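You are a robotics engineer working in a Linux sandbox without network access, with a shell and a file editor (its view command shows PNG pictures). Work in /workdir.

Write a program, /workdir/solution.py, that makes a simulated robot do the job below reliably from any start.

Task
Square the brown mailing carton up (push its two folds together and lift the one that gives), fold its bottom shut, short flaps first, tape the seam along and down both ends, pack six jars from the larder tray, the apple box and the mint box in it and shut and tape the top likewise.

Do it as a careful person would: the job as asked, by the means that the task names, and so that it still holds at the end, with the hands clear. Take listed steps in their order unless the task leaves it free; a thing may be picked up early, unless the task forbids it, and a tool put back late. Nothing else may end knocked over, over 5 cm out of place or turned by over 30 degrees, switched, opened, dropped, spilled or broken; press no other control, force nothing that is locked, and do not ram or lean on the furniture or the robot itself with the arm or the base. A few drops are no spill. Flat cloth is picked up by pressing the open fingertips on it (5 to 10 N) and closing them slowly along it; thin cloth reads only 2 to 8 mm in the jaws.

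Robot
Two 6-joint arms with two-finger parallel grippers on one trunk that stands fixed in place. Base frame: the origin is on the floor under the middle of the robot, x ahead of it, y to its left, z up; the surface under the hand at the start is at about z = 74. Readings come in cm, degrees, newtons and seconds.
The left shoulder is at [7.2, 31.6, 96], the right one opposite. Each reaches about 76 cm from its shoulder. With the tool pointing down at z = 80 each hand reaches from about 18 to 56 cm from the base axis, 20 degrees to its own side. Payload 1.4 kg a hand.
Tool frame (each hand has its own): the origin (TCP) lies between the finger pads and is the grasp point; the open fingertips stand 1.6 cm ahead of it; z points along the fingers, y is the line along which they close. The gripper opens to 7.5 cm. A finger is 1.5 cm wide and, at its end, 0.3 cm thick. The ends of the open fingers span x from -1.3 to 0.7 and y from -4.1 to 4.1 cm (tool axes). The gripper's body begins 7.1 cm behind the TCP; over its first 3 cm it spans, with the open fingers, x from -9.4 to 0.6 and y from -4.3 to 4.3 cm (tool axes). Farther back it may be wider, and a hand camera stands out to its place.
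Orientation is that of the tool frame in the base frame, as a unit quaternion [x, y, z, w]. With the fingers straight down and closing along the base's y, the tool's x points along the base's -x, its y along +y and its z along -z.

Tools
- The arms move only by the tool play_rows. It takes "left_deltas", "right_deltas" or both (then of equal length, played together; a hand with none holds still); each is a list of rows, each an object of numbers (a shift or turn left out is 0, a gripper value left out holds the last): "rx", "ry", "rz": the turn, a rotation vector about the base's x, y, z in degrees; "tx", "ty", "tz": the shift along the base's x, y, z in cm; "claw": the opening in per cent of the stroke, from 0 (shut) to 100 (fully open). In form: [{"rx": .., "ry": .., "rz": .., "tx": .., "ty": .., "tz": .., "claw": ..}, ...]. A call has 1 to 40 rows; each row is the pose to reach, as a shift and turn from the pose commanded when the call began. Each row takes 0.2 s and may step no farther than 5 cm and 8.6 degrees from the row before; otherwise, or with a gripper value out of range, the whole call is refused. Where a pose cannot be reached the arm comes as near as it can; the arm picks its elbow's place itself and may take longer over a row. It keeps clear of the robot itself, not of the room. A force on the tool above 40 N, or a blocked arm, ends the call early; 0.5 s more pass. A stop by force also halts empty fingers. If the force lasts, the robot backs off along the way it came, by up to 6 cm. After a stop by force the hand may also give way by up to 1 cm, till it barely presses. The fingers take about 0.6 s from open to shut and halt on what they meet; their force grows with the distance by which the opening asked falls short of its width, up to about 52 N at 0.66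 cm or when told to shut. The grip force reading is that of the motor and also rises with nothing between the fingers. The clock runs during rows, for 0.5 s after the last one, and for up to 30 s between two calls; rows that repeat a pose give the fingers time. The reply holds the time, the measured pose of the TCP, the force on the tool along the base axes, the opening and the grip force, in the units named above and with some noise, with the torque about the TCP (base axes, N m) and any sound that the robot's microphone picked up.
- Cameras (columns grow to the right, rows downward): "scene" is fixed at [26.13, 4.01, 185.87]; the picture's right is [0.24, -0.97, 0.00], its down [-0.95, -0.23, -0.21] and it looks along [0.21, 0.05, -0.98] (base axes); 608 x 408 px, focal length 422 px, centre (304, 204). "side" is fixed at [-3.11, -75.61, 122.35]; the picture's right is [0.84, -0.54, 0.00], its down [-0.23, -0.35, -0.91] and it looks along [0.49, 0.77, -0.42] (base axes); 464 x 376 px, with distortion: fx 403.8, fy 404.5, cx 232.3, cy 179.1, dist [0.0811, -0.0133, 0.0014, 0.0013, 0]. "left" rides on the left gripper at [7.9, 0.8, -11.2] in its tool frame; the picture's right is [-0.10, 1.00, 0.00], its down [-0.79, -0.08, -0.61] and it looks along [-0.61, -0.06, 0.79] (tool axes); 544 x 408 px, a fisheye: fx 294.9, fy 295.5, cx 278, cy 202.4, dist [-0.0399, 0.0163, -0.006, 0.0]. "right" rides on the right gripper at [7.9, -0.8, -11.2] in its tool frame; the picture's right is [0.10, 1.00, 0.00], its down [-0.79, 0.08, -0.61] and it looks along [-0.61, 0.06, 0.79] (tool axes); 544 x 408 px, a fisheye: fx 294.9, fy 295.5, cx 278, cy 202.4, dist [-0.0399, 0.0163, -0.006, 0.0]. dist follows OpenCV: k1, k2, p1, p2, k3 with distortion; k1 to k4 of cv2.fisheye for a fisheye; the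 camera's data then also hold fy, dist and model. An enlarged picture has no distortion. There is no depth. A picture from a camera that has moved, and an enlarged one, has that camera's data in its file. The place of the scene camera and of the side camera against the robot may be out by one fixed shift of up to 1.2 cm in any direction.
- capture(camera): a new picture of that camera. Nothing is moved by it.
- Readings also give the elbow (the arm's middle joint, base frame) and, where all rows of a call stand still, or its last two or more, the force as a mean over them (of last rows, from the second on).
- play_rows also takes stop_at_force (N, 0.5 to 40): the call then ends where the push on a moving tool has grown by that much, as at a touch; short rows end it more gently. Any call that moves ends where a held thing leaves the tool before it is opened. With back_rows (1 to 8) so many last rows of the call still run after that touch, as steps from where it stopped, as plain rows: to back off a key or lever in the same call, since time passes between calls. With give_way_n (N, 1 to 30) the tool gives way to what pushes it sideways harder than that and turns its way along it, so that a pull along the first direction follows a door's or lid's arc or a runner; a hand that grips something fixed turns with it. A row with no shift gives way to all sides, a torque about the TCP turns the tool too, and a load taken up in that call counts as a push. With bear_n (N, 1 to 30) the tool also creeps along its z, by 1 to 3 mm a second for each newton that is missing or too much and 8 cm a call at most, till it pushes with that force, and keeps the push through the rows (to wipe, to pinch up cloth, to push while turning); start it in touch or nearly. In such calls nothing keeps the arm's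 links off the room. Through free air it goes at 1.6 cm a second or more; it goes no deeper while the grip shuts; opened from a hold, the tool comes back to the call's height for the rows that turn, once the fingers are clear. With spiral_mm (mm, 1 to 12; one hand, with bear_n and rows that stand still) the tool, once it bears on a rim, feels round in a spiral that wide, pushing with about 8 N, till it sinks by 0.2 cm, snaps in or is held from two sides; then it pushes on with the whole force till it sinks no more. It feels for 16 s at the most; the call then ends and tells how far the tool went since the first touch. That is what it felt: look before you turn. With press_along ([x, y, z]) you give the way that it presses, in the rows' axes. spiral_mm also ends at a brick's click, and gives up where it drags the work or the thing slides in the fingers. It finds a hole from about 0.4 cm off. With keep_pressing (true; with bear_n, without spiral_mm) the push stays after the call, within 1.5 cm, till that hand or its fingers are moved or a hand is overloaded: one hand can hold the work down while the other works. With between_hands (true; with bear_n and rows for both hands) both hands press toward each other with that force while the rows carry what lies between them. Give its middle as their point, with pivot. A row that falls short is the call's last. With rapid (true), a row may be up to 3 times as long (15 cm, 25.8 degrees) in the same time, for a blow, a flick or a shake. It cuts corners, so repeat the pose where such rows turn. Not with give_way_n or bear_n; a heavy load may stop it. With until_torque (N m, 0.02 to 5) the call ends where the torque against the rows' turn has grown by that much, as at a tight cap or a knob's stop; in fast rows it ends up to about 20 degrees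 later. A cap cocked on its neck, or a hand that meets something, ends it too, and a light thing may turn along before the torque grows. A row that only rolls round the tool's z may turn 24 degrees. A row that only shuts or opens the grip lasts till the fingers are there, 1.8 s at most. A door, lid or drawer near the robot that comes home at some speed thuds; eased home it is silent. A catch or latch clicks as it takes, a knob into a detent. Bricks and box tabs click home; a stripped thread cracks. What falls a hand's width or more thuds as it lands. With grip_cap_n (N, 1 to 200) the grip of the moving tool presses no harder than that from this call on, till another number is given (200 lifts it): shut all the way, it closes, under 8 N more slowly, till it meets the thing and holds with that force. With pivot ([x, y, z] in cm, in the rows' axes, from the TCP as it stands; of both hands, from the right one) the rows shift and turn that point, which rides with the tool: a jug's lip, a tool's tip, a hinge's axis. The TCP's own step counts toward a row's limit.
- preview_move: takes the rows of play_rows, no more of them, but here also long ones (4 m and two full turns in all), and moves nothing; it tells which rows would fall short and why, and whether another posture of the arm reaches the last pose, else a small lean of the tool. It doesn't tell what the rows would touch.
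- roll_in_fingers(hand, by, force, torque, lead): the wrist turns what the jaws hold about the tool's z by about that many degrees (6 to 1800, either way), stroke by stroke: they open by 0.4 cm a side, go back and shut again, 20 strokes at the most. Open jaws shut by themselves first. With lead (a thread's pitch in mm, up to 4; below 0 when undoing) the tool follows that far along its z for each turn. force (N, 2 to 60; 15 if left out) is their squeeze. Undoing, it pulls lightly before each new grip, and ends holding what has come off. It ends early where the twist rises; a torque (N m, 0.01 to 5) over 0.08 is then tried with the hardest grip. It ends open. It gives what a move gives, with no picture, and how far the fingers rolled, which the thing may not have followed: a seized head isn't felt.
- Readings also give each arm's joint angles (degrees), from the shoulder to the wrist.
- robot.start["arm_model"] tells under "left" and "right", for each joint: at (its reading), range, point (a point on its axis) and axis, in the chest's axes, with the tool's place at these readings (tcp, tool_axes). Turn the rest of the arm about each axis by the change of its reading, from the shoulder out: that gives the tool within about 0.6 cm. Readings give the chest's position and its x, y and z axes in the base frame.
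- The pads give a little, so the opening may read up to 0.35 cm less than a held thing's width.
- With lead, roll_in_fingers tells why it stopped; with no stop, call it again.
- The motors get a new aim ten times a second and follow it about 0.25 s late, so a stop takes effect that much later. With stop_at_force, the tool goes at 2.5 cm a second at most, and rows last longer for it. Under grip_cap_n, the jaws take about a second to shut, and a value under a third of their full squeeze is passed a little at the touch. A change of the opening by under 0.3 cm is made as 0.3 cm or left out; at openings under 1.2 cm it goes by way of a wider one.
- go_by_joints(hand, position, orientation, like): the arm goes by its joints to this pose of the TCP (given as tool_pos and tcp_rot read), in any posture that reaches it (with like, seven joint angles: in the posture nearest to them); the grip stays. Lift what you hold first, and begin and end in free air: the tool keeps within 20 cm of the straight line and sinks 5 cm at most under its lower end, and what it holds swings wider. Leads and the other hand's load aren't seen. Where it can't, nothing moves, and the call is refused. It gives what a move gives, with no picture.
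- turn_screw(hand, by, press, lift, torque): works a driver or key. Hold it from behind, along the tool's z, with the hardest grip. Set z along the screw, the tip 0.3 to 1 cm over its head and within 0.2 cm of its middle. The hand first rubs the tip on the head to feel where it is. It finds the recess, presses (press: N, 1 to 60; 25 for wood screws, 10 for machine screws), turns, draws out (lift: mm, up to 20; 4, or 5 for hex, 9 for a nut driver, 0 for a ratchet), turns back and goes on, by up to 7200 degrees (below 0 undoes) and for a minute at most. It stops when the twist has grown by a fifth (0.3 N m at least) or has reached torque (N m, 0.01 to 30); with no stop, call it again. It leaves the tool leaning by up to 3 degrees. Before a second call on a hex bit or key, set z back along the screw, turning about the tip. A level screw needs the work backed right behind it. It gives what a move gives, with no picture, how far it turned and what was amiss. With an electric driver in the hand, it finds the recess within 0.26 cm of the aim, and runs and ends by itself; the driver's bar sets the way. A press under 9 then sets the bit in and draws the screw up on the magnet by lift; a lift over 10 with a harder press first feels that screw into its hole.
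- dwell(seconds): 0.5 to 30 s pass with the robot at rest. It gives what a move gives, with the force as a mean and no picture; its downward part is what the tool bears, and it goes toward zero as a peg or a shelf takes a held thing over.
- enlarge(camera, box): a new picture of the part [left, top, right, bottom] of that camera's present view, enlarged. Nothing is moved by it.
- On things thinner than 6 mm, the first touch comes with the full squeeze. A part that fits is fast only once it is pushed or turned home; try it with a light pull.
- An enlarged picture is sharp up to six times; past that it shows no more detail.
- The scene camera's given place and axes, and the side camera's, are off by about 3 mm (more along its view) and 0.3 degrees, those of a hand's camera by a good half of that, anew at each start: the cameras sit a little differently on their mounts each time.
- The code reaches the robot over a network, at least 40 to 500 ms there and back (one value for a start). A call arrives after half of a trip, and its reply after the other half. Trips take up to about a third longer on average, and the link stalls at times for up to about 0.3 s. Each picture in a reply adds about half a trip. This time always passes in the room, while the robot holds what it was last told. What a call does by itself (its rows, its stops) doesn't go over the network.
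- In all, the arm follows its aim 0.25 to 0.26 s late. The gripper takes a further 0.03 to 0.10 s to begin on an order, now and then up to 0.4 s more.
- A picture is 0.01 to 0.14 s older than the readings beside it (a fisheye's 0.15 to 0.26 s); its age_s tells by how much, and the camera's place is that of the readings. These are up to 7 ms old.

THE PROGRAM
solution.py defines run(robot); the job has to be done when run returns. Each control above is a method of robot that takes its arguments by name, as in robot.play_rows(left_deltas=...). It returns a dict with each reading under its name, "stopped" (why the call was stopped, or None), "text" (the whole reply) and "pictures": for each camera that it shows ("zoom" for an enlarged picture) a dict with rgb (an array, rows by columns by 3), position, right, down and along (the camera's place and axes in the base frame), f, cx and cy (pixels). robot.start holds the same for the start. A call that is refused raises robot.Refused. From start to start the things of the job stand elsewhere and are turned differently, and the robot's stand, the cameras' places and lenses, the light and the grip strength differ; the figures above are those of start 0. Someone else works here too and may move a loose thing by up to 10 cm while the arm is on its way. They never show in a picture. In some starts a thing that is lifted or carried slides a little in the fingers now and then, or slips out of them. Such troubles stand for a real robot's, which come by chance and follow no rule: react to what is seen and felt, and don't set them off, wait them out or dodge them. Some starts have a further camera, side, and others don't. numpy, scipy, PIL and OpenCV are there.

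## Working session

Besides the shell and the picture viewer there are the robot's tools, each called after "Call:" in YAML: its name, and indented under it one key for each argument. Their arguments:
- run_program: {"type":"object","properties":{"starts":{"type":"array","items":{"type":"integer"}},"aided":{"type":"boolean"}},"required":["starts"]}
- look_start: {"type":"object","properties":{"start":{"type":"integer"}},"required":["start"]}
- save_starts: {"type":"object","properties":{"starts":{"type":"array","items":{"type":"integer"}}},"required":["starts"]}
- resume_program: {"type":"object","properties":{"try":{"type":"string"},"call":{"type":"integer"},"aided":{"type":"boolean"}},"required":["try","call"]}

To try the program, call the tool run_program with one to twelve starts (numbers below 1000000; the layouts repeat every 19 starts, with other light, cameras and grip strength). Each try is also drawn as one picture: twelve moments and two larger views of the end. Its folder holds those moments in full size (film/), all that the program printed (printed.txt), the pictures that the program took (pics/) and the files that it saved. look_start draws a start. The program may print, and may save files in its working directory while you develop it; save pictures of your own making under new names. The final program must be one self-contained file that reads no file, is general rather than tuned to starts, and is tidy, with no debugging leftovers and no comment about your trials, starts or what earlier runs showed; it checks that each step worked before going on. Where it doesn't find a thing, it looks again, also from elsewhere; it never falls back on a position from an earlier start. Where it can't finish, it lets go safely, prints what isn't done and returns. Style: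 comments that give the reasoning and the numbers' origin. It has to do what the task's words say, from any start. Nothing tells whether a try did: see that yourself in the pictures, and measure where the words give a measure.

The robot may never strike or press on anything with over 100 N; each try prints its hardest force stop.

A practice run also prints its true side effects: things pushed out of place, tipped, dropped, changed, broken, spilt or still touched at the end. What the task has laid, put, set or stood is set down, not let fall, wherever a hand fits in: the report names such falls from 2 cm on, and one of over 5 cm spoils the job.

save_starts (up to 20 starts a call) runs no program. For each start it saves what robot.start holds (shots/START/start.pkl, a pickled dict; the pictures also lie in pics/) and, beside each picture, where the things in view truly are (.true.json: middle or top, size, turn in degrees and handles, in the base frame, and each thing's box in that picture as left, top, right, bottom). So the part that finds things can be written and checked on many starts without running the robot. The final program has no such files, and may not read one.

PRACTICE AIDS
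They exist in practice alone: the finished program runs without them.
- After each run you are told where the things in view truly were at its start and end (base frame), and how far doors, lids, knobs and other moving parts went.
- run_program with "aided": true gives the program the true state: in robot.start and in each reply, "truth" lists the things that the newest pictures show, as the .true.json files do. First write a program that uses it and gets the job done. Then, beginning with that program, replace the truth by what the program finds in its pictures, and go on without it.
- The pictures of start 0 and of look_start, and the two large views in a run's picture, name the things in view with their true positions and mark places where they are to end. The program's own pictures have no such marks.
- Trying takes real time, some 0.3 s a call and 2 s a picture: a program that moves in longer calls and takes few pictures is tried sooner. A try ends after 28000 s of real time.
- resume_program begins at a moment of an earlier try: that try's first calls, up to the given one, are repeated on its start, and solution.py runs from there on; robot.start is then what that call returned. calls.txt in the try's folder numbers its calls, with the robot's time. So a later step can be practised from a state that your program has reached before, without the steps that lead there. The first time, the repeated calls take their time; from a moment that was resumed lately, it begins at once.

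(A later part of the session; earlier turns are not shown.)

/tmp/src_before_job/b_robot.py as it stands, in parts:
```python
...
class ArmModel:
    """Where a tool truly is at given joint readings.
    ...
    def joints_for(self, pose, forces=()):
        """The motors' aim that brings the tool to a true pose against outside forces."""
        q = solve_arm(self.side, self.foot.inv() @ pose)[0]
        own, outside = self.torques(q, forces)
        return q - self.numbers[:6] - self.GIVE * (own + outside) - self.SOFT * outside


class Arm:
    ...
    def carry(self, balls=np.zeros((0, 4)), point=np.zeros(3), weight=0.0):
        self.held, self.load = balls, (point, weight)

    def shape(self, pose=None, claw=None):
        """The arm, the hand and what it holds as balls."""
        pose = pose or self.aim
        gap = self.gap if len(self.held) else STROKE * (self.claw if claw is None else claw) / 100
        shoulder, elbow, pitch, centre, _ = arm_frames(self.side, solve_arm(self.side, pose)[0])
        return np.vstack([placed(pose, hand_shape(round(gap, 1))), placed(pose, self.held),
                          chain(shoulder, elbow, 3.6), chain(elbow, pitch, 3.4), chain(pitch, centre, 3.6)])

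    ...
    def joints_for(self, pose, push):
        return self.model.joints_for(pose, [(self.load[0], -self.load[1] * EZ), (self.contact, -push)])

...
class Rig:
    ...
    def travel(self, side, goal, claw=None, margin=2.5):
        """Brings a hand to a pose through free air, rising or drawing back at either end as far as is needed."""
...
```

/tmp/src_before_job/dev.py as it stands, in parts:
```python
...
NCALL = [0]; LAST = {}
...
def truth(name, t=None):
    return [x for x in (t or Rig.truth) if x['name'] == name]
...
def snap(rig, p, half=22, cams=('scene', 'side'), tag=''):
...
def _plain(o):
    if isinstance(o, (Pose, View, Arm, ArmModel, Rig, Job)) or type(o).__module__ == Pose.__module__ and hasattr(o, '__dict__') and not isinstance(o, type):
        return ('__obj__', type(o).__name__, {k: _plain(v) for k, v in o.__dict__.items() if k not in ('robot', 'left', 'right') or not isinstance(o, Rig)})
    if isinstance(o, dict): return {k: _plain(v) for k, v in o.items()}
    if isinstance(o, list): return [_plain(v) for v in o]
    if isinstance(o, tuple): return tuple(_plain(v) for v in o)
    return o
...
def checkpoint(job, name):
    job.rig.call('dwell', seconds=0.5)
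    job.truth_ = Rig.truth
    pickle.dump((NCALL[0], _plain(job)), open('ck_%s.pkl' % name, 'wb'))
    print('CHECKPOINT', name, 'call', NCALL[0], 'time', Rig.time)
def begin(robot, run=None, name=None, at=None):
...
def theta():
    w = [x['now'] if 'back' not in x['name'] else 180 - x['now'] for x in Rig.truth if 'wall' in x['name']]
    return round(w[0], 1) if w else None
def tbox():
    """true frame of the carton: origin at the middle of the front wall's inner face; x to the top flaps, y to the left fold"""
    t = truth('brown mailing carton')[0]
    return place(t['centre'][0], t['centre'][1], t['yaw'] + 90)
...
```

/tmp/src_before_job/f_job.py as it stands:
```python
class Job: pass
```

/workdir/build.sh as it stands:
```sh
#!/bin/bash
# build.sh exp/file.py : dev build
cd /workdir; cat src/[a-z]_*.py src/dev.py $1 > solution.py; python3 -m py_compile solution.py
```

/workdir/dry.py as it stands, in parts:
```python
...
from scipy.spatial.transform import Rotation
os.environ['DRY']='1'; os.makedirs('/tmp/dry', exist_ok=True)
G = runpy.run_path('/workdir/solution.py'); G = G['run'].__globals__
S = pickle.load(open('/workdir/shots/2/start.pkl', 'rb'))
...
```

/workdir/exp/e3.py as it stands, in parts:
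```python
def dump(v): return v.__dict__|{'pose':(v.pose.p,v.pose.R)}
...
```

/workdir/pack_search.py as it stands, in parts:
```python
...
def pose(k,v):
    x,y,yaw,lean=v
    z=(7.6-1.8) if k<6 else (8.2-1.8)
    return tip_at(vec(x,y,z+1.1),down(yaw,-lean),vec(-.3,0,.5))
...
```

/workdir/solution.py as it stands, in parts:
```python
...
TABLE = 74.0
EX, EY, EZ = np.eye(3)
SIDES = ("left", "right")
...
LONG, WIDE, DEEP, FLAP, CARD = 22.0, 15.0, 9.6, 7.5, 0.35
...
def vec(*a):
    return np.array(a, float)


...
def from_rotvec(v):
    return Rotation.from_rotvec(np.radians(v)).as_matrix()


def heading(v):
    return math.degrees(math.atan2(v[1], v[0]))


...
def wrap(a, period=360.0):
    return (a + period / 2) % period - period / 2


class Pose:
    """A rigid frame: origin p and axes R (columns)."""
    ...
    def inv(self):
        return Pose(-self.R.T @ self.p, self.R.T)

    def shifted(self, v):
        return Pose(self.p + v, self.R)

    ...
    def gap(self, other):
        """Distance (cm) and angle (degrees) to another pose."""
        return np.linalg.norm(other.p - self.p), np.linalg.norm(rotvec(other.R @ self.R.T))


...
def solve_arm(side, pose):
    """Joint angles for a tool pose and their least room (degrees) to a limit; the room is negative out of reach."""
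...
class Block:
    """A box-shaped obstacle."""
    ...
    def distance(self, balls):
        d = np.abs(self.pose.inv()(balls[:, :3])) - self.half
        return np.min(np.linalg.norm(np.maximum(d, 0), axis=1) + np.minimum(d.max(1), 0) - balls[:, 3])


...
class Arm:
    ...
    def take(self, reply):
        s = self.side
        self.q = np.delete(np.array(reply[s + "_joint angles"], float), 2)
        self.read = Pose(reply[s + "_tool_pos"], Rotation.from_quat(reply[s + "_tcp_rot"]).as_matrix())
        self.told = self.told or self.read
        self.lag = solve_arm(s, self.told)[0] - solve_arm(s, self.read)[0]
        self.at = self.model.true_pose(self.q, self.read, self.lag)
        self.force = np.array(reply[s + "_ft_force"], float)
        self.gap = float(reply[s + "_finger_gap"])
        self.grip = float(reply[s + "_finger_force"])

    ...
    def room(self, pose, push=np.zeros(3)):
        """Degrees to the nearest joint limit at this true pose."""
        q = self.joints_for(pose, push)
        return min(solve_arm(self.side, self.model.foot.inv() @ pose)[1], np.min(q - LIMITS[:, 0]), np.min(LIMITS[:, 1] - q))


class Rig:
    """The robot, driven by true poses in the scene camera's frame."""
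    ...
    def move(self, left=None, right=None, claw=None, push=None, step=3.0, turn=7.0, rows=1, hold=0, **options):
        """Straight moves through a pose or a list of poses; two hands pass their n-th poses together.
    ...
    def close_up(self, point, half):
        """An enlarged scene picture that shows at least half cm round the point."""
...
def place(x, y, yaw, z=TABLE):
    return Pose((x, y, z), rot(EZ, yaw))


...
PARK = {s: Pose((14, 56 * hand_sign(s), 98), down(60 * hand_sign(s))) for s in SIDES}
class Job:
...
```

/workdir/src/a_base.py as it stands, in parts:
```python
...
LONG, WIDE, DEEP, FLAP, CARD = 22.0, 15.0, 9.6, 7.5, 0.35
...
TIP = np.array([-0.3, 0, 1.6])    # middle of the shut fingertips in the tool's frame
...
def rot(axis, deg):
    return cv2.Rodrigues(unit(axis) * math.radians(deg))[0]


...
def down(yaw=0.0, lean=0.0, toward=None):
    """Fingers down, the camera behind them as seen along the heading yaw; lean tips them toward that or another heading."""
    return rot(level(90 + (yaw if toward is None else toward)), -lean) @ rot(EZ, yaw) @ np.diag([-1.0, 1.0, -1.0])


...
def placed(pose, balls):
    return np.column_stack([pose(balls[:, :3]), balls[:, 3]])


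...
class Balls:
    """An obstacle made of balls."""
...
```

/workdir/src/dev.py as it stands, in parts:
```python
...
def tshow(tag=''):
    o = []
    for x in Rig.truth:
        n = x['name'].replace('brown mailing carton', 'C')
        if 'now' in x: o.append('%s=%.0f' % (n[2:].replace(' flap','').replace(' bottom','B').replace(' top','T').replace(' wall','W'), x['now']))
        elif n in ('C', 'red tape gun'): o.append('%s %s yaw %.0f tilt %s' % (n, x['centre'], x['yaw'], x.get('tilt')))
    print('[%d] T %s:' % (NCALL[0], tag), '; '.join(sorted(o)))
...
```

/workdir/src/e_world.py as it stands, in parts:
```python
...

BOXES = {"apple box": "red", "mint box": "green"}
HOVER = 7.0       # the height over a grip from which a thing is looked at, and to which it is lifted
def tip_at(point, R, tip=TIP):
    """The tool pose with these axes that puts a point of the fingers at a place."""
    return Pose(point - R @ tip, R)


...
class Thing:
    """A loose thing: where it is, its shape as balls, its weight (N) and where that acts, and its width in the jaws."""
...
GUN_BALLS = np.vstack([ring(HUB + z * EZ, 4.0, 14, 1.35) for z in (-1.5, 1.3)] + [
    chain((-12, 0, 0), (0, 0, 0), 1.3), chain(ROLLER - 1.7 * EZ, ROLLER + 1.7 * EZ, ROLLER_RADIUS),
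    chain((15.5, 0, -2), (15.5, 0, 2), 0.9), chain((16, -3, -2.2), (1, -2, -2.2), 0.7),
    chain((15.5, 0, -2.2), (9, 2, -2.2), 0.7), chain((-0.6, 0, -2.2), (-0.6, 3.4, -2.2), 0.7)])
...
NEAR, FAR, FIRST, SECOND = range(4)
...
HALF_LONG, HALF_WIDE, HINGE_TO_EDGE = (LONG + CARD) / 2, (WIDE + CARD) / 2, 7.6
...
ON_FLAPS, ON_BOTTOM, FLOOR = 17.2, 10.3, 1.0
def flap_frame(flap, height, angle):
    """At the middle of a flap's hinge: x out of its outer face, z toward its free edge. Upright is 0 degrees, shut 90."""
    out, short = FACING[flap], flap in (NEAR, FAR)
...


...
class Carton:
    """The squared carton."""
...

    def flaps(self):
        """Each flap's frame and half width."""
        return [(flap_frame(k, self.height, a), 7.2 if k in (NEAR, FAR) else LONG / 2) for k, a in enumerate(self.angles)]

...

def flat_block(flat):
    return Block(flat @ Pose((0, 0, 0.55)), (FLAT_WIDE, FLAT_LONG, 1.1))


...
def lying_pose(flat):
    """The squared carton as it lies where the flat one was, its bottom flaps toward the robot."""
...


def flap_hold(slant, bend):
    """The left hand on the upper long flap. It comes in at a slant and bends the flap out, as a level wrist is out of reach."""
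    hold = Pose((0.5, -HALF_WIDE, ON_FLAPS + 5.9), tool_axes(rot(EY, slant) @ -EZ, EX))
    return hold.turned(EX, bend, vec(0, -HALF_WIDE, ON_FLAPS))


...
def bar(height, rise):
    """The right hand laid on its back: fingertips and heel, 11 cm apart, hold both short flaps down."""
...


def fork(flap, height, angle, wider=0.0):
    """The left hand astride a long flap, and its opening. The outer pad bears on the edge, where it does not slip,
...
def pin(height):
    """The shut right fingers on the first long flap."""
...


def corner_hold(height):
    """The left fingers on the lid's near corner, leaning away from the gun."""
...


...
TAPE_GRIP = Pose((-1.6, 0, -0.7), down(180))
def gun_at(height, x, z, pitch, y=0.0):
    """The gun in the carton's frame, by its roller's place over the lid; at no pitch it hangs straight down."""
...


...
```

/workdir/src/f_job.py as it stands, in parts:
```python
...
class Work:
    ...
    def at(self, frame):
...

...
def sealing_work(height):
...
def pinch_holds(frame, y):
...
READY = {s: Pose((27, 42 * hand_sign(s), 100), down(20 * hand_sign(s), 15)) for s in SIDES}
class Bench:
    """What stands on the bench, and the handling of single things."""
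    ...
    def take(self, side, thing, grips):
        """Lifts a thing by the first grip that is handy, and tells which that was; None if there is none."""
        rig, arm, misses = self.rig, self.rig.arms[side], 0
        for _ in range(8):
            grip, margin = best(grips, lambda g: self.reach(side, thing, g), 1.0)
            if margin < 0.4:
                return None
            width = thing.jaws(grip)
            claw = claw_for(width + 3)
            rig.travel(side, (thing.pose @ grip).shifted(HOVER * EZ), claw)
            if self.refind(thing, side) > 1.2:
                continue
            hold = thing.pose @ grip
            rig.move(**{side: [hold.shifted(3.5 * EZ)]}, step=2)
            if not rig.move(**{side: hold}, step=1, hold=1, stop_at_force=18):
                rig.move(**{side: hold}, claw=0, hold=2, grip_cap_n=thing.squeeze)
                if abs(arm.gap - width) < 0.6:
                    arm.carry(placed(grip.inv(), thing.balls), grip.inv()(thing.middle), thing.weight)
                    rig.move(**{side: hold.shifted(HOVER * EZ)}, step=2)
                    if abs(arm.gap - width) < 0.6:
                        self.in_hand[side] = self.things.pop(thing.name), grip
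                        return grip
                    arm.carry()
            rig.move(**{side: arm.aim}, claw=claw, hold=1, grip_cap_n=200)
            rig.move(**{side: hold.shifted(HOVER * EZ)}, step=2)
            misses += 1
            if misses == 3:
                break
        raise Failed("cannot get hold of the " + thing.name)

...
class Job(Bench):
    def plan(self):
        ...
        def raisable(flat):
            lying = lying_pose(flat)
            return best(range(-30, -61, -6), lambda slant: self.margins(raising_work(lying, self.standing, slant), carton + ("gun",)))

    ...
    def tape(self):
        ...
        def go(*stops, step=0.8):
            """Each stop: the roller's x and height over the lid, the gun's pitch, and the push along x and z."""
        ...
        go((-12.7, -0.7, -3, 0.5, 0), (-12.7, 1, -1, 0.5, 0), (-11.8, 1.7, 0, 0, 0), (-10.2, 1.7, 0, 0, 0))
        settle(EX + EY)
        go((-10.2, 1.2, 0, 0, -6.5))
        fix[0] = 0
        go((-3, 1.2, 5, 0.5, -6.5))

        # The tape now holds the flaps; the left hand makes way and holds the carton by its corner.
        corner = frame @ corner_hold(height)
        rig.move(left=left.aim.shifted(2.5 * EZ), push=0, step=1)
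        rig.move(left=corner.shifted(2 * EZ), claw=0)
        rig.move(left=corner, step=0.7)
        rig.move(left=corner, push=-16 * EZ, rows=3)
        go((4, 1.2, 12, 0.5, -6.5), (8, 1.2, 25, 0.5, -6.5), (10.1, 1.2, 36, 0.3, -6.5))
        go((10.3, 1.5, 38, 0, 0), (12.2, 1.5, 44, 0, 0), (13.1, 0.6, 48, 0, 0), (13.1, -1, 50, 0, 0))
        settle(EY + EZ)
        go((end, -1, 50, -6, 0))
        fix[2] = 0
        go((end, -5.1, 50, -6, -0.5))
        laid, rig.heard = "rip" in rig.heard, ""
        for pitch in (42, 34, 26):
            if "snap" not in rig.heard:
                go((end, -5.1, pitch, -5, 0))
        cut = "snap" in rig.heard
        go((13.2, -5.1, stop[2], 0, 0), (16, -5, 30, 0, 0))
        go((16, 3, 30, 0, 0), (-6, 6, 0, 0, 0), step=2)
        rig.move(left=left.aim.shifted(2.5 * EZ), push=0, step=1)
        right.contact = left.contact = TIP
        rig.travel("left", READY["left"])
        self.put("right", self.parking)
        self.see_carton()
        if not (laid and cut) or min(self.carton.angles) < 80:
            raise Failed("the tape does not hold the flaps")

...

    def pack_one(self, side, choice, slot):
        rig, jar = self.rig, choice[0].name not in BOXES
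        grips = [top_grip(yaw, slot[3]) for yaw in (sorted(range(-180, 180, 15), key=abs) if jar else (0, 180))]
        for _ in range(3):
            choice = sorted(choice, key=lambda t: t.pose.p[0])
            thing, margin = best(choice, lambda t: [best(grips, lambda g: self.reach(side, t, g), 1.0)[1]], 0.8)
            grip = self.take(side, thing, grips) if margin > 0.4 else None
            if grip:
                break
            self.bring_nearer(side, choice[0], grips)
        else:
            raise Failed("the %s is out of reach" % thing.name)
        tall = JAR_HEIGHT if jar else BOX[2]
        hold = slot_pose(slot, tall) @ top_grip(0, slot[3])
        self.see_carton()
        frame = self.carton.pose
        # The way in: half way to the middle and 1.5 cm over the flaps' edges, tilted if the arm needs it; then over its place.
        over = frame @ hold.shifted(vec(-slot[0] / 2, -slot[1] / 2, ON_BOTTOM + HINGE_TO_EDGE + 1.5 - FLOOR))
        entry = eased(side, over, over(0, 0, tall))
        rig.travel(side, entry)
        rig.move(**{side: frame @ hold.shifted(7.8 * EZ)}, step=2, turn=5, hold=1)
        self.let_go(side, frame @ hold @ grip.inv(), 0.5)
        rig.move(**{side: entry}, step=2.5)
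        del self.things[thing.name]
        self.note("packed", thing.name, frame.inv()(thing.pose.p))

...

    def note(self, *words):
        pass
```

```bash
cd /workdir && sed -i 's/range(-30, -61, -6)/SLANTS/g' src/f_job.py && python3 - <<'E'
p='/workdir/src/e_world.py'; s=open(p).read()
s=s.replace('''def flap_hold(slant, bend):''','''SLANTS = (42, 36, 48, 30, 54)


def flap_hold(slant, bend):''',1)
open(p,'w').write(s)
import json,glob
for n in range(19):
    D={}; jars=set()
    for f in glob.glob(f'shots/{n}/pics/*.true.json'):
        for t in json.load(open(f))['things']:
            if t['name']=='jar': jars.add(tuple(t['centre']))
            else: D[t['name']]=t
    print(n,len(jars),*[(k[:5],D[k]['centre'][:2],D[k]['yaw']) if k in D else None for k in ('brown mailing carton','red tape gun','apple box','mint box')])
E
grep -h -A30 -i "truly" runs/005_start19/printed.txt | head -5; ls runs | tr '\n' ' '
```

```text
0 6 ('brown', [41.0, 13.6], -87.0) None ('apple', [39.9, -38.1], -88.0) ('mint ', [54.3, -39.4], -67.0)
1 6 ('brown', [49.0, -10.9], -113.0) None ('apple', [48.6, -54.3], -89.0) ('mint ', [64.2, -55.4], -102.0)
2 6 ('brown', [42.4, 0.3], -110.0) None ('apple', [43.8, -51.8], -102.0) ('mint ', [56.1, -49.3], -58.0)
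3 6 ('brown', [42.4, 1.3], -78.0) None ('apple', [48.5, -47.3], -69.0) ('mint ', [56.0, -47.6], -59.0)
4 6 ('brown', [46.8, -1.4], -110.0) None ('apple', [48.8, -52.2], -100.0) ('mint ', [63.3, -55.7], -74.0)
5 6 ('brown', [49.6, 19.0], -90.0) None ('apple', [47.6, -33.5], -109.0) ('mint ', [61.1, -35.3], -93.0)
6 6 ('brown', [42.8, -9.6], -96.0) None ('apple', [43.9, -52.3], -83.0) ('mint ', [55.2, -54.7], -69.0)
7 6 ('brown', [39.5, 2.5], -101.0) None ('apple', [39.7, -48.3], -72.0) ('mint ', [51.8, -48.4], -101.0)
8 6 ('brown', [35.2, 3.1], -93.0) None ('apple', [36.4, -50.4], -95.0) ('mint ', [47.8, -47.3], -88.0)
9 6 ('brown', [52.1, 8.1], -113.0) None ('apple', [52.4, -44.8], -84.0) ('mint ', [67.8, -44.9], -117.0)
10 6 ('brown', [37.1, 5.1], -98.0) None ('apple', [38.1, -44.0], -94.0) ('mint ', [54.6, -44.8], -81.0)
11 6 ('brown', [38.7, 4.3], -87.0) None ('apple', [40.7, -49.7], -75.0) ('mint ', [50.8, -50.4], -96.0)
12 6 ('brown', [39.3, 5.3], -110.0) ('red t', [48.2, -21.0], 3.0) ('apple', [38.8, -41.8], -91.0) ('mint ', [50.1, -40.0], -107.0)
13 6 ('brown', [43.8, 6.1], -67.0) None ('apple', [44.9, -39.4], -81.0) ('mint ', [57.8, -40.6], -71.0)
14 6 ('brown', [48.1, 17.5], -90.0) None ('apple', [45.5, -33.0], -90.0) ('mint ', [56.5, -33.0], -90.0)
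15 6 ('brown', [43.5, 17.1], -88.0) None ('apple', [47.4, -34.6], -64.0) ('mint ', [56.5, -35.3], -87.0)
16 6 ('brown', [40.5, 8.6], -95.0) None ('apple', [42.1, -37.8], -76.0) ('mint ', [49.2, -38.5], -74.0)
17 6 ('brown', [41.9, 4.4], -64.0) None ('apple', [46.9, -43.6], -105.0) ('mint ', [56.9, -42.1], -77.0)
18 6 ('brown', [39.3, 6.5], -72.0) ('red t', [46.9, -25.9], 18.0) ('apple', [37.7, -44.4], -100.0) ('mint ', [50.7, -44.4], -99.0)
002_start0 003_start12 004_start12 004_start18 004_start6 005_start19 005_start20 005_start21 005_start22 005_start27 005_start28 005_start29 005_start32 006_start2 007_start2 008_start2 009_start2 010_start2 011_start2 012_start2 013_start2 014_start2 015_start2 016_start2 017_start2 018_start2 019_start2 020_start2 021_start2 022_start2 023_start2 024_start2 025_start2 026_start2 027_start2 028_start2 029_start2 030_start2 031_start2 032_start2 033_start2 034_start2 035_start2 036_start2 037_start2 038_start2 039_start2 040_start2 041_start2 042_start2 043_start2 044_start2 045_start2 046_start2 047_start2 048_start2 049_start2 050_start2 051_start2 052_start2 053_start2 054_start2 
```

```bash
cd /workdir && cat >> src/dev.py <<'E'

# ---- whole-job helpers
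DRY=bool(os.environ.get('DRY')); AIDED=[True]; NSEE=[0]
def _note(self,*w): print('[%d] %.0fs'%(NCALL[0],Rig.time),*[x.round(2) if isinstance(x,np.ndarray) else round(x,2) if isinstance(x,float) else x for x in w])
Bench.note=_note
C_='brown mailing carton'
def tcarton(height):
    """true pose and flap angles of the standing / upright carton (None where unknown)"""
    T={x['name'][len(C_)+1:]:x for x in Rig.truth if x['name'].startswith(C_)}
    up=height==ON_BOTTOM; which='top' if up else 'bottom'
    names=['left','right']+(['front','back'] if up else ['back','front'])
    ang=[T[n+' '+which+' flap']['now'] if n+' '+which+' flap' in T else None for n in names]
    if '' in T:
        t=T['']; h=135+wrap(t['yaw']-135,180); return place(*t['centre'][:2],h)@Pose((0,7.68 if t['centre'][2]<83 else -7.68,0)),ang
    for k,n in enumerate(names):
        t=T.get(n+' '+which+' flap')
        if t:
            h=135+wrap(heading(t['axis'])+90*(k<2)-135,180); return place(*t['pivot'][:2],h)@Pose(-FACING[k]*(HALF_LONG if k<2 else HALF_WIDE)),ang
    return None,ang
def logsee(job,kind,middle,guess):
    rig=job.rig; v=rig.close_up(middle,24); NSEE[0]+=1
    cv2.imwrite('see%03d_%s.png'%(NCALL[0],kind),v.rgb[...,::-1])
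    pickle.dump(dict(view=_plain({k:x for k,x in v.__dict__.items() if k!='rgb'}),kind=kind,guess=_plain(guess),truth=Rig.truth,off=job.off,arms=_plain(rig.arms),things=_plain(job.things)),open('see%03d_%s.pkl'%(NCALL[0],kind),'wb'))
def _see_flat(self):
    if not DRY:
        logsee(self,'flat',self.flat.p,self.flat); g=self.flat; self.flat=(tbox()@Pose((0,-7.55,0))).shifted(self.off); d=g.inv()@self.flat
        self.note('flat moved',d.p[:2],heading(d.R[:,0]),'at',self.flat.p[:2],heading(self.flat.R[:,0]))
    self.things['carton']=flat_block(self.flat)
def _see_tube(self,angle):
    if not DRY:
        logsee(self,'tube',self.flat(0,7,7),(self.flat,angle)); g=self.flat; self.flat=(tbox()@Pose((0,-7.55,0))).shifted(self.off); d=g.inv()@self.flat; angle=theta() or angle
        self.note('tube moved',d.p[:2],heading(d.R[:,0]),'theta',angle)
    self.things['carton']=Carton(lying_pose(self.flat).shifted(-WIDE*math.cos(math.radians(angle))*self.flat.R[:,1]),ON_FLAPS); return angle
def _see_carton(self):
    c=self.carton
    if DRY: return
    logsee(self,'carton',c.pose(0,0,c.height),c); P,ang=tcarton(c.height)
    if P is not None: d=c.pose.inv()@P.shifted(self.off); c.pose=P.shifted(self.off)
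    c.angles=[a if b is None else b for a,b in zip(c.angles,ang)]
    self.note('carton moved',*((d.p[:2],round(heading(d.R[:,0]),1)) if P is not None else ('?',)),'at',c.pose.p[:2].round(1),round(heading(c.pose.R[:,0])),'flaps',[None if a is None else round(a) for a in ang],'th',theta(),'F',self.rig.left.force.round(0),self.rig.right.force.round(0))
if not hasattr(Job,'see_flat'): Job.see_flat,Job.see_tube,Job.see_carton=_see_flat,_see_tube,_see_carton
_refind=Bench.refind; _search=Bench.search
def tthing(job,thing):
    n={'gun':'red tape gun'}.get(thing.name,'jar' if thing.name.startswith('jar') else thing.name); o=[]
    for t in truth(n):
        P=place(*t['centre'][:2],t['yaw'],t['centre'][2]).shifted(job.off)
        o.append(P@Pose((-2.33,-1.62,0)) if thing.name=='gun' else P.shifted(t['size'][2]/2*EZ))
    return min(o,key=lambda P:P.gap(thing.pose)[0],default=None)
def _search2(self,thing,view,half):
    r=_search(self,thing,view,half); P=tthing(self,thing) if AIDED[0] else None
    cv2.imwrite('find%03d.png'%NCALL[0],view.rgb[...,::-1])
    pickle.dump(dict(view=_plain({k:x for k,x in view.__dict__.items() if k!='rgb'}),thing=_plain(thing),true=_plain(P),things=_plain(self.things)),open('find%03d.pkl'%NCALL[0],'wb'))
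    self.note('search',thing.name,view.model or 'scene','NONE' if r is None else ('moved',(r.p-thing.pose.p)[:2].round(2)),'' if r is None or P is None else ('err',(r.p-P.p).round(2),round(wrap(heading(r.R[:,0])-heading(P.R[:,0]),180),1)))
    return r
Bench.search=_search2
STAGES=['survey','plan','clear_gun','square','stand','fold','tape','turn_over','pack','fold','tape','return_gun']
def stages(robot,first=0,last=99,run=None):
    AIDED[0]='truth' in robot.start
    job=begin(robot,run,str(first-1)) if run else begin(robot)
    for k in range(first,min(last+1,len(STAGES))):
        print('=====',k,STAGES[k],'call',NCALL[0],'t %.0f'%Rig.time); t0=time.process_time()
        try: getattr(job,STAGES[k])()
        except Failed as e:
            print('FAILED',STAGES[k],e)
            if not DRY: snap(job.rig,vec(42,-4,82),half=30)
            return job
        if k==0 and not DRY:
            job.off=np.zeros(3)
            if AIDED[0]: job.off=job.flat.p-(tbox()@Pose((0,-7.55,0))).p
            print('corner',job.corner,'off',job.off,{n:(t.pose.p[:2].round(1).tolist(),round(heading(t.pose.R[:,0]))) for n,t in job.things.items() if isinstance(t,Thing)})
        if k in (1,2): print(*['%s (%.1f %.1f %.0f)'%(n,*p.p[:2],heading(p.R[:,0])) for n in ('flat','lane','standing','upright','parking') for p in [getattr(job,n,None)] if p],'cpu %.0f'%(time.process_time()-t0))
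        if not DRY: checkpoint(job,str(k))
    return job
E
cat > exp/all.py <<'E'
def run(robot):
    stages(robot)
E
cat > dryall.py <<'E'
"""kinematic dry run of the whole job on layout N: python3 dryall.py N [v]"""
import runpy, pickle, os, sys, json, numpy as np, glob, io, contextlib
from scipy.spatial.transform import Rotation
os.environ['DRY']='1'; os.makedirs('/tmp/dry', exist_ok=True)
G = runpy.run_path('/workdir/solution.py'); G = G['run'].__globals__; globals().update({k:v for k,v in G.items() if not k.startswith('__')})
N=int(sys.argv[1]); V=len(sys.argv)>2
LAY={0:(19,36.5),1:(29,21.5),2:(24,26.5),3:(24,26.5),4:(29,21.5),5:(29,41.5),6:(24,21.5),7:(19,26.5),11:(19,26.5),8:(14,26.5),9:(34,31.5),10:(19,31.5),18:(19,31.5),12:(19,36.5),16:(19,36.5),13:(24,36.5),14:(24,41.5),15:(24,41.5),17:(24,31.5)}
S = pickle.load(open(f'/workdir/shots/{N}/start.pkl', 'rb')); S.pop('truth',None)
D={}; JARS=set()
for f in glob.glob(f'/workdir/shots/{N}/pics/*.true.json'):
    for t in json.load(open(f))['things']:
        if t['name']=='jar': JARS.add(tuple(t['centre']))
        else: D[t['name']]=t
class Mock:
    class Refused(Exception): pass
    start = S; width=0.35
    def __init__(s): s.t = 0; s.claw=dict(left=100,right=100); s.w=dict(left=0,right=0); s.told={k:Pose(S[k+'_tool_pos'],Rotation.from_quat(S[k+'_tcp_rot']).as_matrix()) for k in SIDES}
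    def reply(s):
        r = dict(stopped=None, text='heard: rip snap', time=s.t, pictures={})
        for k in SIDES:
            p = s.told[k]; q = solve_arm(k, p)[0]
            r.update({k+'_joint angles': np.insert(q, 2, 0), k+'_tool_pos': p.p, k+'_tcp_rot': Rotation.from_matrix(p.R).as_quat(), k+'_ft_force': [0,0,7], k+'_moment': [0,0,0], k+'_finger_gap': max(s.claw[k]*.075,s.w[k]), k+'_finger_force': 0})
        return r
    def play_rows(s, **a):
        for k in SIDES:
            rows = a.get(k+'_deltas')
            if not rows: continue
            p0 = last = s.told[k]; assert len(rows) <= 40
            for r in rows:
                p = Pose(p0.p + [r['tx'], r['ty'], r['tz']], from_rotvec([r['rx'], r['ry'], r['rz']]) @ p0.R)
                d, an = last.gap(p); assert d <= 5 and an <= 8.6, (d, an); assert 0<=r['claw']<=100; last = p
            s.told[k] = last; s.claw[k] = r['claw']; n = len(rows)
            if r['claw']>0: s.w[k]=0
            elif 'grip_cap_n' in a: s.w[k]=.35 if a['grip_cap_n']==20 else s.width
        s.t += 0.2*n + 0.7
        return s.reply()
    def dwell(s, seconds): s.t += seconds; return s.reply()
m = Mock()
def survey(self):
    self.rig.move(**PARK, step=4.5, turn=8.2); e,ty=LAY[N]; self.corner=vec(e,ty-92); T=self.things
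    T['card']=Block(Pose((e+57,0,TABLE)),(10,200,70)); c=D['brown mailing carton']
    self.flat=place(*c['centre'][:2],c['yaw']+90)@Pose((0,-7.55,0)); T['carton']=flat_block(self.flat)
    T['gun']=Thing('gun',place(e+26+N%3-1,ty-60+N%4-1.5,(N*7)%30-11,TABLE+GUN_Z),GUN_BALLS,3.7,vec(4,1.5,0),2.2)
    for k,p in enumerate(sorted(JARS)): T['jar %d'%k]=Thing('jar %d'%k,Pose((*p[:2],81)),JAR_BALLS,1.5,vec(0,0,-3.3),5)
    T['tray']=Block(Pose((e+25.5,ty,TABLE+.7)),(25.8,18.4,1.4))
    for n in BOXES: T[n]=Thing(n,place(*D[n]['centre'][:2],D[n]['yaw'],81.2),BOX_BALLS,.5,vec(0,0,-3.6),3.4)
Bench.survey=survey; Bench.refind=lambda *a:0
_j=Thing.jaws
def jaws(s,g): m.width=_j(s,g); return m.width
Thing.jaws=jaws
_p=G['_play']; import traceback
def play(self,tracks,**o):
    fr=[f for f in traceback.extract_stack() if 'solution' in f.filename and f.name not in ('move','<lambda>')]; where='%s:%d'%(fr[-1].name,fr[-1].lineno)+(' <%s:%d'%(fr[-2].name,fr[-2].lineno) if len(fr)>1 else '')
    n=len(next(iter(tracks.values()))); worst={}
    for k in range(n):
        B={s:a.shape(*tracks[s][k][:2]) if s in tracks else a.shape() for s,a in self.arms.items()}
        for s in tracks:
            c={name:t.distance(B[s]) for name,t in self.obstacles.items()}; c['arm']=Balls(B['left']).distance(B['right']); c['room']=self.arms[s].room(tracks[s][k][0],tracks[s][k][2])/2
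            for name,v in c.items(): worst[s[0],name]=min(worst.get((s[0],name),99),v)
    free=fr[-1].name in ('travel','pack_one') or 'pack_one' in where and fr[-1].name=='let_go'
    bad={k:round(float(v),1) for k,v in worst.items() if v<(0.2 if free or k[1] not in ('carton','bench') else -2.5) and not (fr[-1].name in ('take','let_go') and k[1] not in('room','arm','carton') and v>-1)}
    if bad: print('  LIMIT [%d]'%G['NCALL'][0],where,bad)
    return _p(self,tracks,**o)
Rig.play=play; Rig.call=lambda self,name,**a:(G['NCALL'].__setitem__(0,G['NCALL'][0]+1),G['_call'](self,name,**a))[1]
os.chdir('/tmp/dry'); buf = io.StringIO()
try:
    with contextlib.redirect_stdout(buf): G['run'](m)
finally:
    L = [l for l in buf.getvalue().split('\n') if l and (V or any(w in l for w in ('LIMIT','FAILED','margins','park','nearer')))]
    print('LAYOUT',N,LAY[N],'time %.0f calls %d'%(m.t,G['NCALL'][0])); print('\n'.join(L[:200 if V else 30]))
E
./build.sh exp/all.py && time python3 dryall.py 2 v
```

```text
LAYOUT 2 (24, 26.5) time 691 calls 306
===== 0 survey call 0 t 0
===== 1 plan call 1 t 0
flat (39.8 -6.8 -20) lane (41.5 -10.5 -10) standing (41.0 -6.0 118) upright (39.0 -1.0 114) cpu 15
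===== 2 clear_gun call 1 t 0
  LIMIT [4] take:1341 <clear_gun:1426 {('r', 'gun'): -1.3}
  LIMIT [5] take:1344 <clear_gun:1426 {('r', 'gun'): -2.3}
flat (39.8 -6.8 -20) lane (41.5 -10.5 -10) standing (41.0 -6.0 118) upright (39.0 -1.0 114) parking (36.0 -48.0 50) cpu 0
===== 3 square call 11 t 0
  LIMIT [37] square:1533 <stages:2052 {('r', 'carton'): -3.5}
  LIMIT [39] square:1535 <stages:2052 {('r', 'carton'): -3.4}
===== 4 stand call 42 t 0
===== 5 fold call 50 t 0
===== 6 tape call 77 t 0
  LIMIT [80] take:1341 <tape:1678 {('r', 'gun'): -1.1}
  LIMIT [81] take:1344 <tape:1678 {('r', 'gun'): -2.3}
  LIMIT [97] go:1697 <tape:1729 {('r', 'arm'): -1.2}
  LIMIT [103] go:1697 <tape:1740 {('r', 'arm'): -0.1}
===== 7 turn_over call 111 t 0
  LIMIT [111] travel:508 <hover:1583 {('l', 'room'): -0.2}
  LIMIT [118] turn_over:1774 <stages:2052 {('r', 'carton'): -3.7}
  LIMIT [119] turn_over:1775 <stages:2052 {('r', 'carton'): -5.5}
  LIMIT [120] turn_over:1776 <stages:2052 {('r', 'carton'): -5.4}
===== 8 pack call 125 t 0
  LIMIT [128] take:1341 <pack_one:1814 {('l', 'jar 0'): -1.8}
  LIMIT [129] take:1344 <pack_one:1814 {('l', 'jar 0'): -4.8}
  LIMIT [131] pack_one:1828 <pack:1836 {('l', 'carton'): -1.5}
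  LIMIT [132] let_go:1361 <pack_one:1829 {('l', 'carton'): -5.8}
  LIMIT [133] let_go:1364 <pack_one:1829 {('l', 'carton'): -3.9}
  LIMIT [134] let_go:1365 <pack_one:1829 {('l', 'carton'): -2.7}
  LIMIT [135] let_go:1368 <pack_one:1829 {('l', 'carton'): -2.0}
  LIMIT [140] take:1341 <pack_one:1814 {('l', 'jar 1'): -1.8}
  LIMIT [141] take:1344 <pack_one:1814 {('l', 'jar 1'): -4.9}
  LIMIT [143] pack_one:1828 <pack:1836 {('l', 'carton'): -1.5}
  LIMIT [144] let_go:1361 <pack_one:1829 {('l', 'carton'): -5.6}
  LIMIT [145] let_go:1364 <pack_one:1829 {('l', 'carton'): -4.1}
  LIMIT [146] let_go:1365 <pack_one:1829 {('l', 'carton'): -4.7}
  LIMIT [147] let_go:1368 <pack_one:1829 {('l', 'carton'): -3.0}
  LIMIT [152] take:1341 <pack_one:1814 {('l', 'jar 2'): -1.8}
  LIMIT [153] take:1344 <pack_one:1814 {('l', 'jar 2'): -4.8}
  LIMIT [155] pack_one:1828 <pack:1836 {('l', 'carton'): -1.5}
  LIMIT [156] let_go:1361 <pack_one:1829 {('l', 'carton'): -5.7}
  LIMIT [157] let_go:1364 <pack_one:1829 {('l', 'carton'): -4.1}
  LIMIT [158] let_go:1365 <pack_one:1829 {('l', 'carton'): -4.1}
  LIMIT [159] let_go:1368 <pack_one:1829 {('l', 'carton'): -3.0}
  LIMIT [164] take:1341 <pack_one:1814 {('l', 'jar 3'): -1.7}
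  LIMIT [165] take:1344 <pack_one:1814 {('l', 'jar 3'): -4.8}
  LIMIT [167] pack_one:1828 <pack:1836 {('l', 'carton'): -1.5}
  LIMIT [168] let_go:1361 <pack_one:1829 {('l', 'carton'): -7.1}
  LIMIT [169] let_go:1364 <pack_one:1829 {('l', 'carton'): -4.9}
  LIMIT [170] let_go:1365 <pack_one:1829 {('l', 'carton'): -4.9}
  LIMIT [171] let_go:1368 <pack_one:1829 {('l', 'carton'): -3.1}
  LIMIT [176] take:1341 <pack_one:1814 {('l', 'jar 4'): -1.8}
  LIMIT [177] take:1344 <pack_one:1814 {('l', 'jar 4'): -4.9}
  LIMIT [179] pack_one:1828 <pack:1836 {('l', 'carton'): -1.5}
  LIMIT [180] let_go:1361 <pack_one:1829 {('l', 'carton'): -7.1}
  LIMIT [181] let_go:1364 <pack_one:1829 {('l', 'carton'): -5.0}
  LIMIT [182] let_go:1365 <pack_one:1829 {('l', 'carton'): -5.0}
  LIMIT [183] let_go:1368 <pack_one:1829 {('l', 'carton'): -3.1}
  LIMIT [189] take:1341 <pack_one:1814 {('l', 'jar 5'): -1.8}
  LIMIT [190] take:1344 <pack_one:1814 {('l', 'jar 5'): -4.8}
  LIMIT [192] pack_one:1828 <pack:1836 {('l', 'carton'): -1.5}
  LIMIT [193] let_go:1361 <pack_one:1829 {('l', 'carton'): -5.7}
  LIMIT [194] let_go:1364 <pack_one:1829 {('l', 'carton'): -4.1}
  LIMIT [195] let_go:1365 <pack_one:1829 {('l', 'carton'): -4.5}
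  LIMIT [196] let_go:1368 <pack_one:1829 {('l', 'carton'): -3.0}
  LIMIT [203] take:1344 <pack_one:1814 {('r', 'apple box'): -1.2}
  LIMIT [206] pack_one:1828 <pack:1839 {('r', 'carton'): -1.7}
  LIMIT [207] let_go:1361 <pack_one:1829 {('r', 'carton'): -5.9}
  LIMIT [208] let_go:1364 <pack_one:1829 {('r', 'carton'): -3.6}
  LIMIT [209] let_go:1365 <pack_one:1829 {('r', 'carton'): -3.6}
  LIMIT [210] let_go:1368 <pack_one:1829 {('r', 'carton'): -2.4}
  LIMIT [216] take:1344 <bring_nearer:1791 {('r', 'mint box'): -1.2}
  LIMIT [226] take:1344 <pack_one:1814 {('r', 'mint box'): -1.2}
  LIMIT [228] pack_one:1828 <pack:1839 {('r', 'carton'): -1.7}
  LIMIT [229] let_go:1361 <pack_one:1829 {('r', 'carton'): -5.9}
  LIMIT [230] let_go:1364 <pack_one:1829 {('r', 'carton'): -3.9}
  LIMIT [231] let_go:1365 <pack_one:1829 {('r', 'carton'): -3.9}
  LIMIT [232] let_go:1368 <pack_one:1829 {('r', 'carton'): -2.4}
===== 9 fold call 234 t 0
===== 10 tape call 261 t 0
  LIMIT [264] take:1341 <tape:1678 {('r', 'gun'): -1.1}
  LIMIT [265] take:1344 <tape:1678 {('r', 'gun'): -2.3}
  LIMIT [281] go:1697 <tape:1729 {('r', 'arm'): -0.6}
  LIMIT [287] go:1697 <tape:1740 {('r', 'arm'): -3.3}
===== 11 return_gun call 295 t 0
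  LIMIT [298] take:1341 <return_gun:1436 {('r', 'gun'): -1.3}
  LIMIT [299] take:1344 <return_gun:1436 {('r', 'gun'): -2.3}
real	0m24.060s
user	0m23.934s
sys	0m0.252s
```

```bash
cd /workdir && python3 - <<'E'
p='/workdir/src/e_world.py'; s=open(p).read()
old=s[s.index('    def flaps(self):'):s.index('def flat_block')]
new='''    def panels(self):
        """The four walls and the four flaps, each as its frame (see flap_frame), half width and length."""
        halves = (HALF_WIDE, HALF_WIDE, HALF_LONG, HALF_LONG)
        walls = [(flap_frame(k, self.height, 180), halves[k], self.height - 0.4) for k in range(4)]
        flaps = [(flap_frame(k, self.height, a), (7.2, LONG / 2)[k >= FIRST], HINGE_TO_EDGE) for k, a in enumerate(self.angles)]
        return [(self.pose @ frame, half, length) for frame, half, length in walls + flaps]

    def distance(self, balls):
        return min(Block(frame @ Pose((0, 0, length / 2)), (CARD, 2 * half, length)).distance(balls) for frame, half, length in self.panels())


'''
s=s.replace(old,new); open(p,'w').write(s)
p='/workdir/src/f_job.py'; s=open(p).read()
s=s.replace('''
    def note(self, *words):
        pass
''','')
s=s.replace('''        go((16, 3, 30, 0, 0), (-6, 6, 0, 0, 0), step=2)
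        rig.move(left=left.aim.shifted(2.5 * EZ), push=0, step=1)
        right.contact = left.contact = TIP
        rig.travel("left", READY["left"])
''','''        rig.move(left=left.aim.shifted(2.5 * EZ), push=0, step=1)
        rig.travel("left", READY["left"])
        go((16, 3, 30, 0, 0), (-6, 6, 0, 0, 0), step=2)
        right.contact = left.contact = TIP
''')
open(p,'w').write(s)
p='/workdir/dryall.py'; s=open(p).read()
s=s.replace("and not (fr[-1].name in ('take','let_go') and k[1] not in('room','arm','carton') and v>-1)}","and not (fr[-1].name in ('take','let_go') and k[1]==CUR[0])}")
s=s.replace("def jaws(s,g): m.width=_j(s,g); return m.width","CUR=['']\ndef jaws(s,g): m.width=_j(s,g); CUR[0]=s.name; return m.width")
open(p,'w').write(s)
E
cat > k.py <<'E'
exec(open('off.py').read())
class A(Arm):
    def __init__(s,side): s.side=side; s.model=ArmModel(side); s.contact=TIP; s.carry(); s.claw=50; s.gap=2.2
arms={s:A(s) for s in SIDES}
def pairs(h):
    return [('bar',fork(FIRST,h,0)[0],bar(h,0),0),('bar52',fork(FIRST,h,52)[0],bar(h,0),0),('bar90',fork(FIRST,h,90)[0],bar(h,6),0),('pin',fork(FIRST,h,90)[0],pin(h),0),('pinB',fork(SECOND,h,0)[0],pin(h),0),('pinB90',fork(SECOND,h,90)[0],pin(h),0),
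     ('g-3',fork(SECOND,h,90)[0],gun_at(h,-3,1.2,5)@TAPE_GRIP,1),('c-3',corner_hold(h),gun_at(h,-3,1.2,5)@TAPE_GRIP,1),('c4',corner_hold(h),gun_at(h,4,1.2,12)@TAPE_GRIP,1),('c10',corner_hold(h),gun_at(h,10,1.2,36)@TAPE_GRIP,1),('c12',corner_hold(h),gun_at(h,12.55,-5,50)@TAPE_GRIP,1),('cut',corner_hold(h),gun_at(h,12.55,-5,26)@TAPE_GRIP,1)]
for h in (ON_FLAPS,ON_BOTTOM):
  W=sealing_work(h)
  for P in ((42,-8,126),(40,-4,126),(38,-4,126),(40,-4,120),(41,-6,118),(39,-1,114),(39,-2,132),(45,-4,118)):
    F=place(*P); w=W.at(F); r=[arms[s].room(p) for s,p,c in w.holds]; o=np.argsort(r)[:4]
    out=[]
    for n,l,g,gun in pairs(h):
        arms['right'].carry(placed(TAPE_GRIP.inv(),GUN_BALLS)) if gun else arms['right'].carry()
        d=Balls(arms['left'].shape(F@l,0 if n[0]=='c' else 50)).distance(arms['right'].shape(F@g,0))
        if d<1.5: out.append('%s %.1f'%(n,d))
    arms['right'].carry()
    print(h,P,[(int(k),round(r[k])) for k in o],'pinch',[round(arms[s].room(p)) for s,p,c in pinch_holds(F,1.7 if h==ON_FLAPS else -1.7)],out)
E
python3 k.py
```

```text
17.2 (42, -8, 126) [(13, 13), (12, 15), (1, 17), (0, 19)] pinch [11, 21, 23, 23] []
17.2 (40, -4, 126) [(13, 19), (12, 20), (1, 21), (0, 23)] pinch [0, 13, 23, 23] []
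17.2 (38, -4, 126) [(13, 22), (0, 22), (12, 23), (1, 24)] pinch [-5, 9, 23, 23] []
17.2 (40, -4, 120) [(0, 17), (4, 23), (13, 25), (1, 26)] pinch [2, 15, 25, 25] []
17.2 (41, -6, 118) [(0, 18), (13, 24), (4, 24), (12, 26)] pinch [8, 20, 25, 25] []
17.2 (39, -1, 114) [(0, 6), (4, 13), (1, 14), (3, 17)] pinch [1, 16, 30, 30] ['c10 -0.9', 'c12 0.3', 'cut 0.8']
17.2 (39, -2, 132) [(13, 15), (12, 16), (1, 18), (0, 20)] pinch [-4, 7, 23, 23] []
17.2 (45, -4, 118) [(15, 17), (0, 19), (1, 19), (4, 19)] pinch [13, 27, 26, 26] []
10.3 (42, -8, 126) [(32, -65), (31, -46), (30, -44), (24, -32)] pinch [12, 23, 23, 23] []
10.3 (40, -4, 126) [(32, -24), (30, 5), (24, 6), (22, 7)] pinch [2, 15, 24, 24] []
10.3 (38, -4, 126) [(32, -7), (24, 9), (22, 10), (30, 12)] pinch [-3, 12, 24, 24] []
10.3 (40, -4, 120) [(32, -22), (30, 1), (22, 6), (24, 7)] pinch [7, 20, 26, 26] []
10.3 (41, -6, 118) [(32, -42), (30, -29), (31, -22), (24, -2)] pinch [12, 25, 26, 26] []
10.3 (39, -1, 114) [(0, 6), (32, 8), (30, 10), (22, 10)] pinch [6, 23, 31, 31] ['c10 -0.4']
10.3 (39, -2, 132) [(32, 2), (24, 10), (36, 11), (22, 12)] pinch [-6, 9, 23, 23] []
10.3 (45, -4, 118) [(32, -55), (30, -46), (31, -36), (29, -26)] pinch [14, 33, 27, 27] ['c10 0.6']
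```

```bash
cd /workdir && cat >> k.py <<'E'
print()
for P in ((39,-2,126),(38,-2,126),(39,-1,120)):
  F=place(*P)
  for dh in (0,15,30,-15):
    for lean in (65,55,45):
      o=[]
      for out,z,roll,back in ((0,8.6,0,0),(0,8.6,90,0),(3,9,90,0),(3,9,90,1),(0,14,90,0)):
        p=tip_at(F(11.35+out,-1.7,z),down(P[2]+180+dh,lean)@rot(EZ,85-roll),vec(0,0,1.6)); p=p.shifted(back*(3*EZ-6*p.R[:,2])); o.append(round(arms['left'].room(p)))
        if out==3 and not back: q=arms['left'].joints_for(p,np.zeros(3)).round(0)
      print(P,dh,lean,o,q)
E
python3 k.py | tail -37
```

```text
(39, -2, 126) 0 65 [1, 11, 5, 4, 15] [ 22.   7. 169. -58.  61.  -9.]
(39, -2, 126) 0 55 [8, 19, 14, 16, 25] [ 26.  -2. 161. -31.  67. -12.]
(39, -2, 126) 0 45 [16, 29, 23, 28, 35] [ 29.  -3. 152. -12.  72. -13.]
(39, -2, 126) 15 65 [4, 8, 2, -1, 12] [ 34.   7. 173. -65.  85.   3.]
(39, -2, 126) 15 55 [10, 16, 11, 12, 22] [ 34.  -4. 164. -36.  86.   3.]
(39, -2, 126) 15 45 [19, 27, 21, 25, 33] [ 35.  -4. 154. -15.  87.   2.]
(39, -2, 126) 30 65 [12, 10, 3, 1, 14] [ 46.   6. 172. -61. 109.  15.]
(39, -2, 126) 30 55 [17, 18, 12, 14, 23] [ 43.  -3. 163. -33. 105.  17.]
(39, -2, 126) 30 45 [25, 28, 22, 26, 34] [ 41.  -4. 153. -13. 102.  18.]
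(39, -2, 126) -15 65 [7, 18, 14, 17, 22] [ 15.   8. 161. -41.  42. -25.]
(39, -2, 126) -15 55 [7, 25, 21, 26, 31] [ 19.   2. 154. -19.  51. -29.]
(39, -2, 126) -15 45 [5, 34, 29, 35, 40] [ 24.   1. 146.  -3.  59. -30.]
(38, -2, 126) 0 65 [-1, 9, 3, 3, 13] [ 24.   6. 172. -59.  62.  -9.]
(38, -2, 126) 0 55 [6, 17, 12, 15, 23] [ 27.  -4. 163. -31.  68. -11.]
(38, -2, 126) 0 45 [15, 27, 21, 26, 33] [ 30.  -5. 153. -12.  73. -12.]
(38, -2, 126) 15 65 [3, 6, 0, -1, 10] [ 36.   5. 175. -66.  87.   4.]
(38, -2, 126) 15 55 [9, 15, 9, 11, 21] [ 36.  -6. 166. -35.  87.   4.]
(38, -2, 126) 15 45 [17, 25, 19, 23, 31] [ 36.  -6. 156. -15.  88.   3.]
(38, -2, 126) 30 65 [11, 8, 2, 1, 12] [ 48.   5. 173. -61. 111.  16.]
(38, -2, 126) 30 55 [16, 16, 10, 13, 22] [ 45.  -5. 164. -33. 107.  18.]
(38, -2, 126) 30 45 [24, 26, 20, 25, 33] [ 43.  -6. 155. -13. 103.  19.]
(38, -2, 126) -15 65 [5, 16, 11, 15, 20] [ 15.   6. 164. -42.  43. -24.]
(38, -2, 126) -15 55 [8, 23, 18, 24, 29] [ 20.  -0. 156. -20.  52. -28.]
(38, -2, 126) -15 45 [6, 32, 26, 33, 38] [ 25.  -1. 148.  -4.  60. -29.]
(39, -1, 120) 0 65 [5, 15, 11, 12, 19] [ 13.   8. 164. -48.  49. -19.]
(39, -1, 120) 0 55 [9, 22, 18, 22, 28] [ 17.   1. 157. -24.  56. -22.]
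(39, -1, 120) 0 45 [12, 31, 27, 32, 38] [ 22.   0. 148.  -7.  64. -24.]
(39, -1, 120) 15 65 [0, 9, 4, 2, 13] [ 22.   7. 171. -62.  69.  -5.]
(39, -1, 120) 15 55 [8, 17, 12, 14, 23] [ 25.  -2. 162. -34.  73.  -7.]
(39, -1, 120) 15 45 [17, 27, 22, 26, 34] [ 27.  -3. 152. -13.  77.  -8.]
(39, -1, 120) 30 65 [8, 8, 2, -1, 12] [ 34.   7. 173. -65.  94.   7.]
(39, -1, 120) 30 55 [13, 16, 11, 12, 22] [ 34.  -4. 164. -36.  93.   7.]
(39, -1, 120) 30 45 [21, 27, 21, 25, 33] [ 33.  -4. 154. -15.  92.   8.]
(39, -1, 120) -15 65 [-2, 25, 22, 25, 29] [  8.  10. 153. -24.  33. -39.]
(39, -1, 120) -15 55 [-7, 31, 28, 35, 36] [ 13.   6. 147.  -7.  43. -42.]
(39, -1, 120) -15 45 [-8, 38, 34, 42, 44] [ 18.   5. 141.   5.  53. -42.]
```

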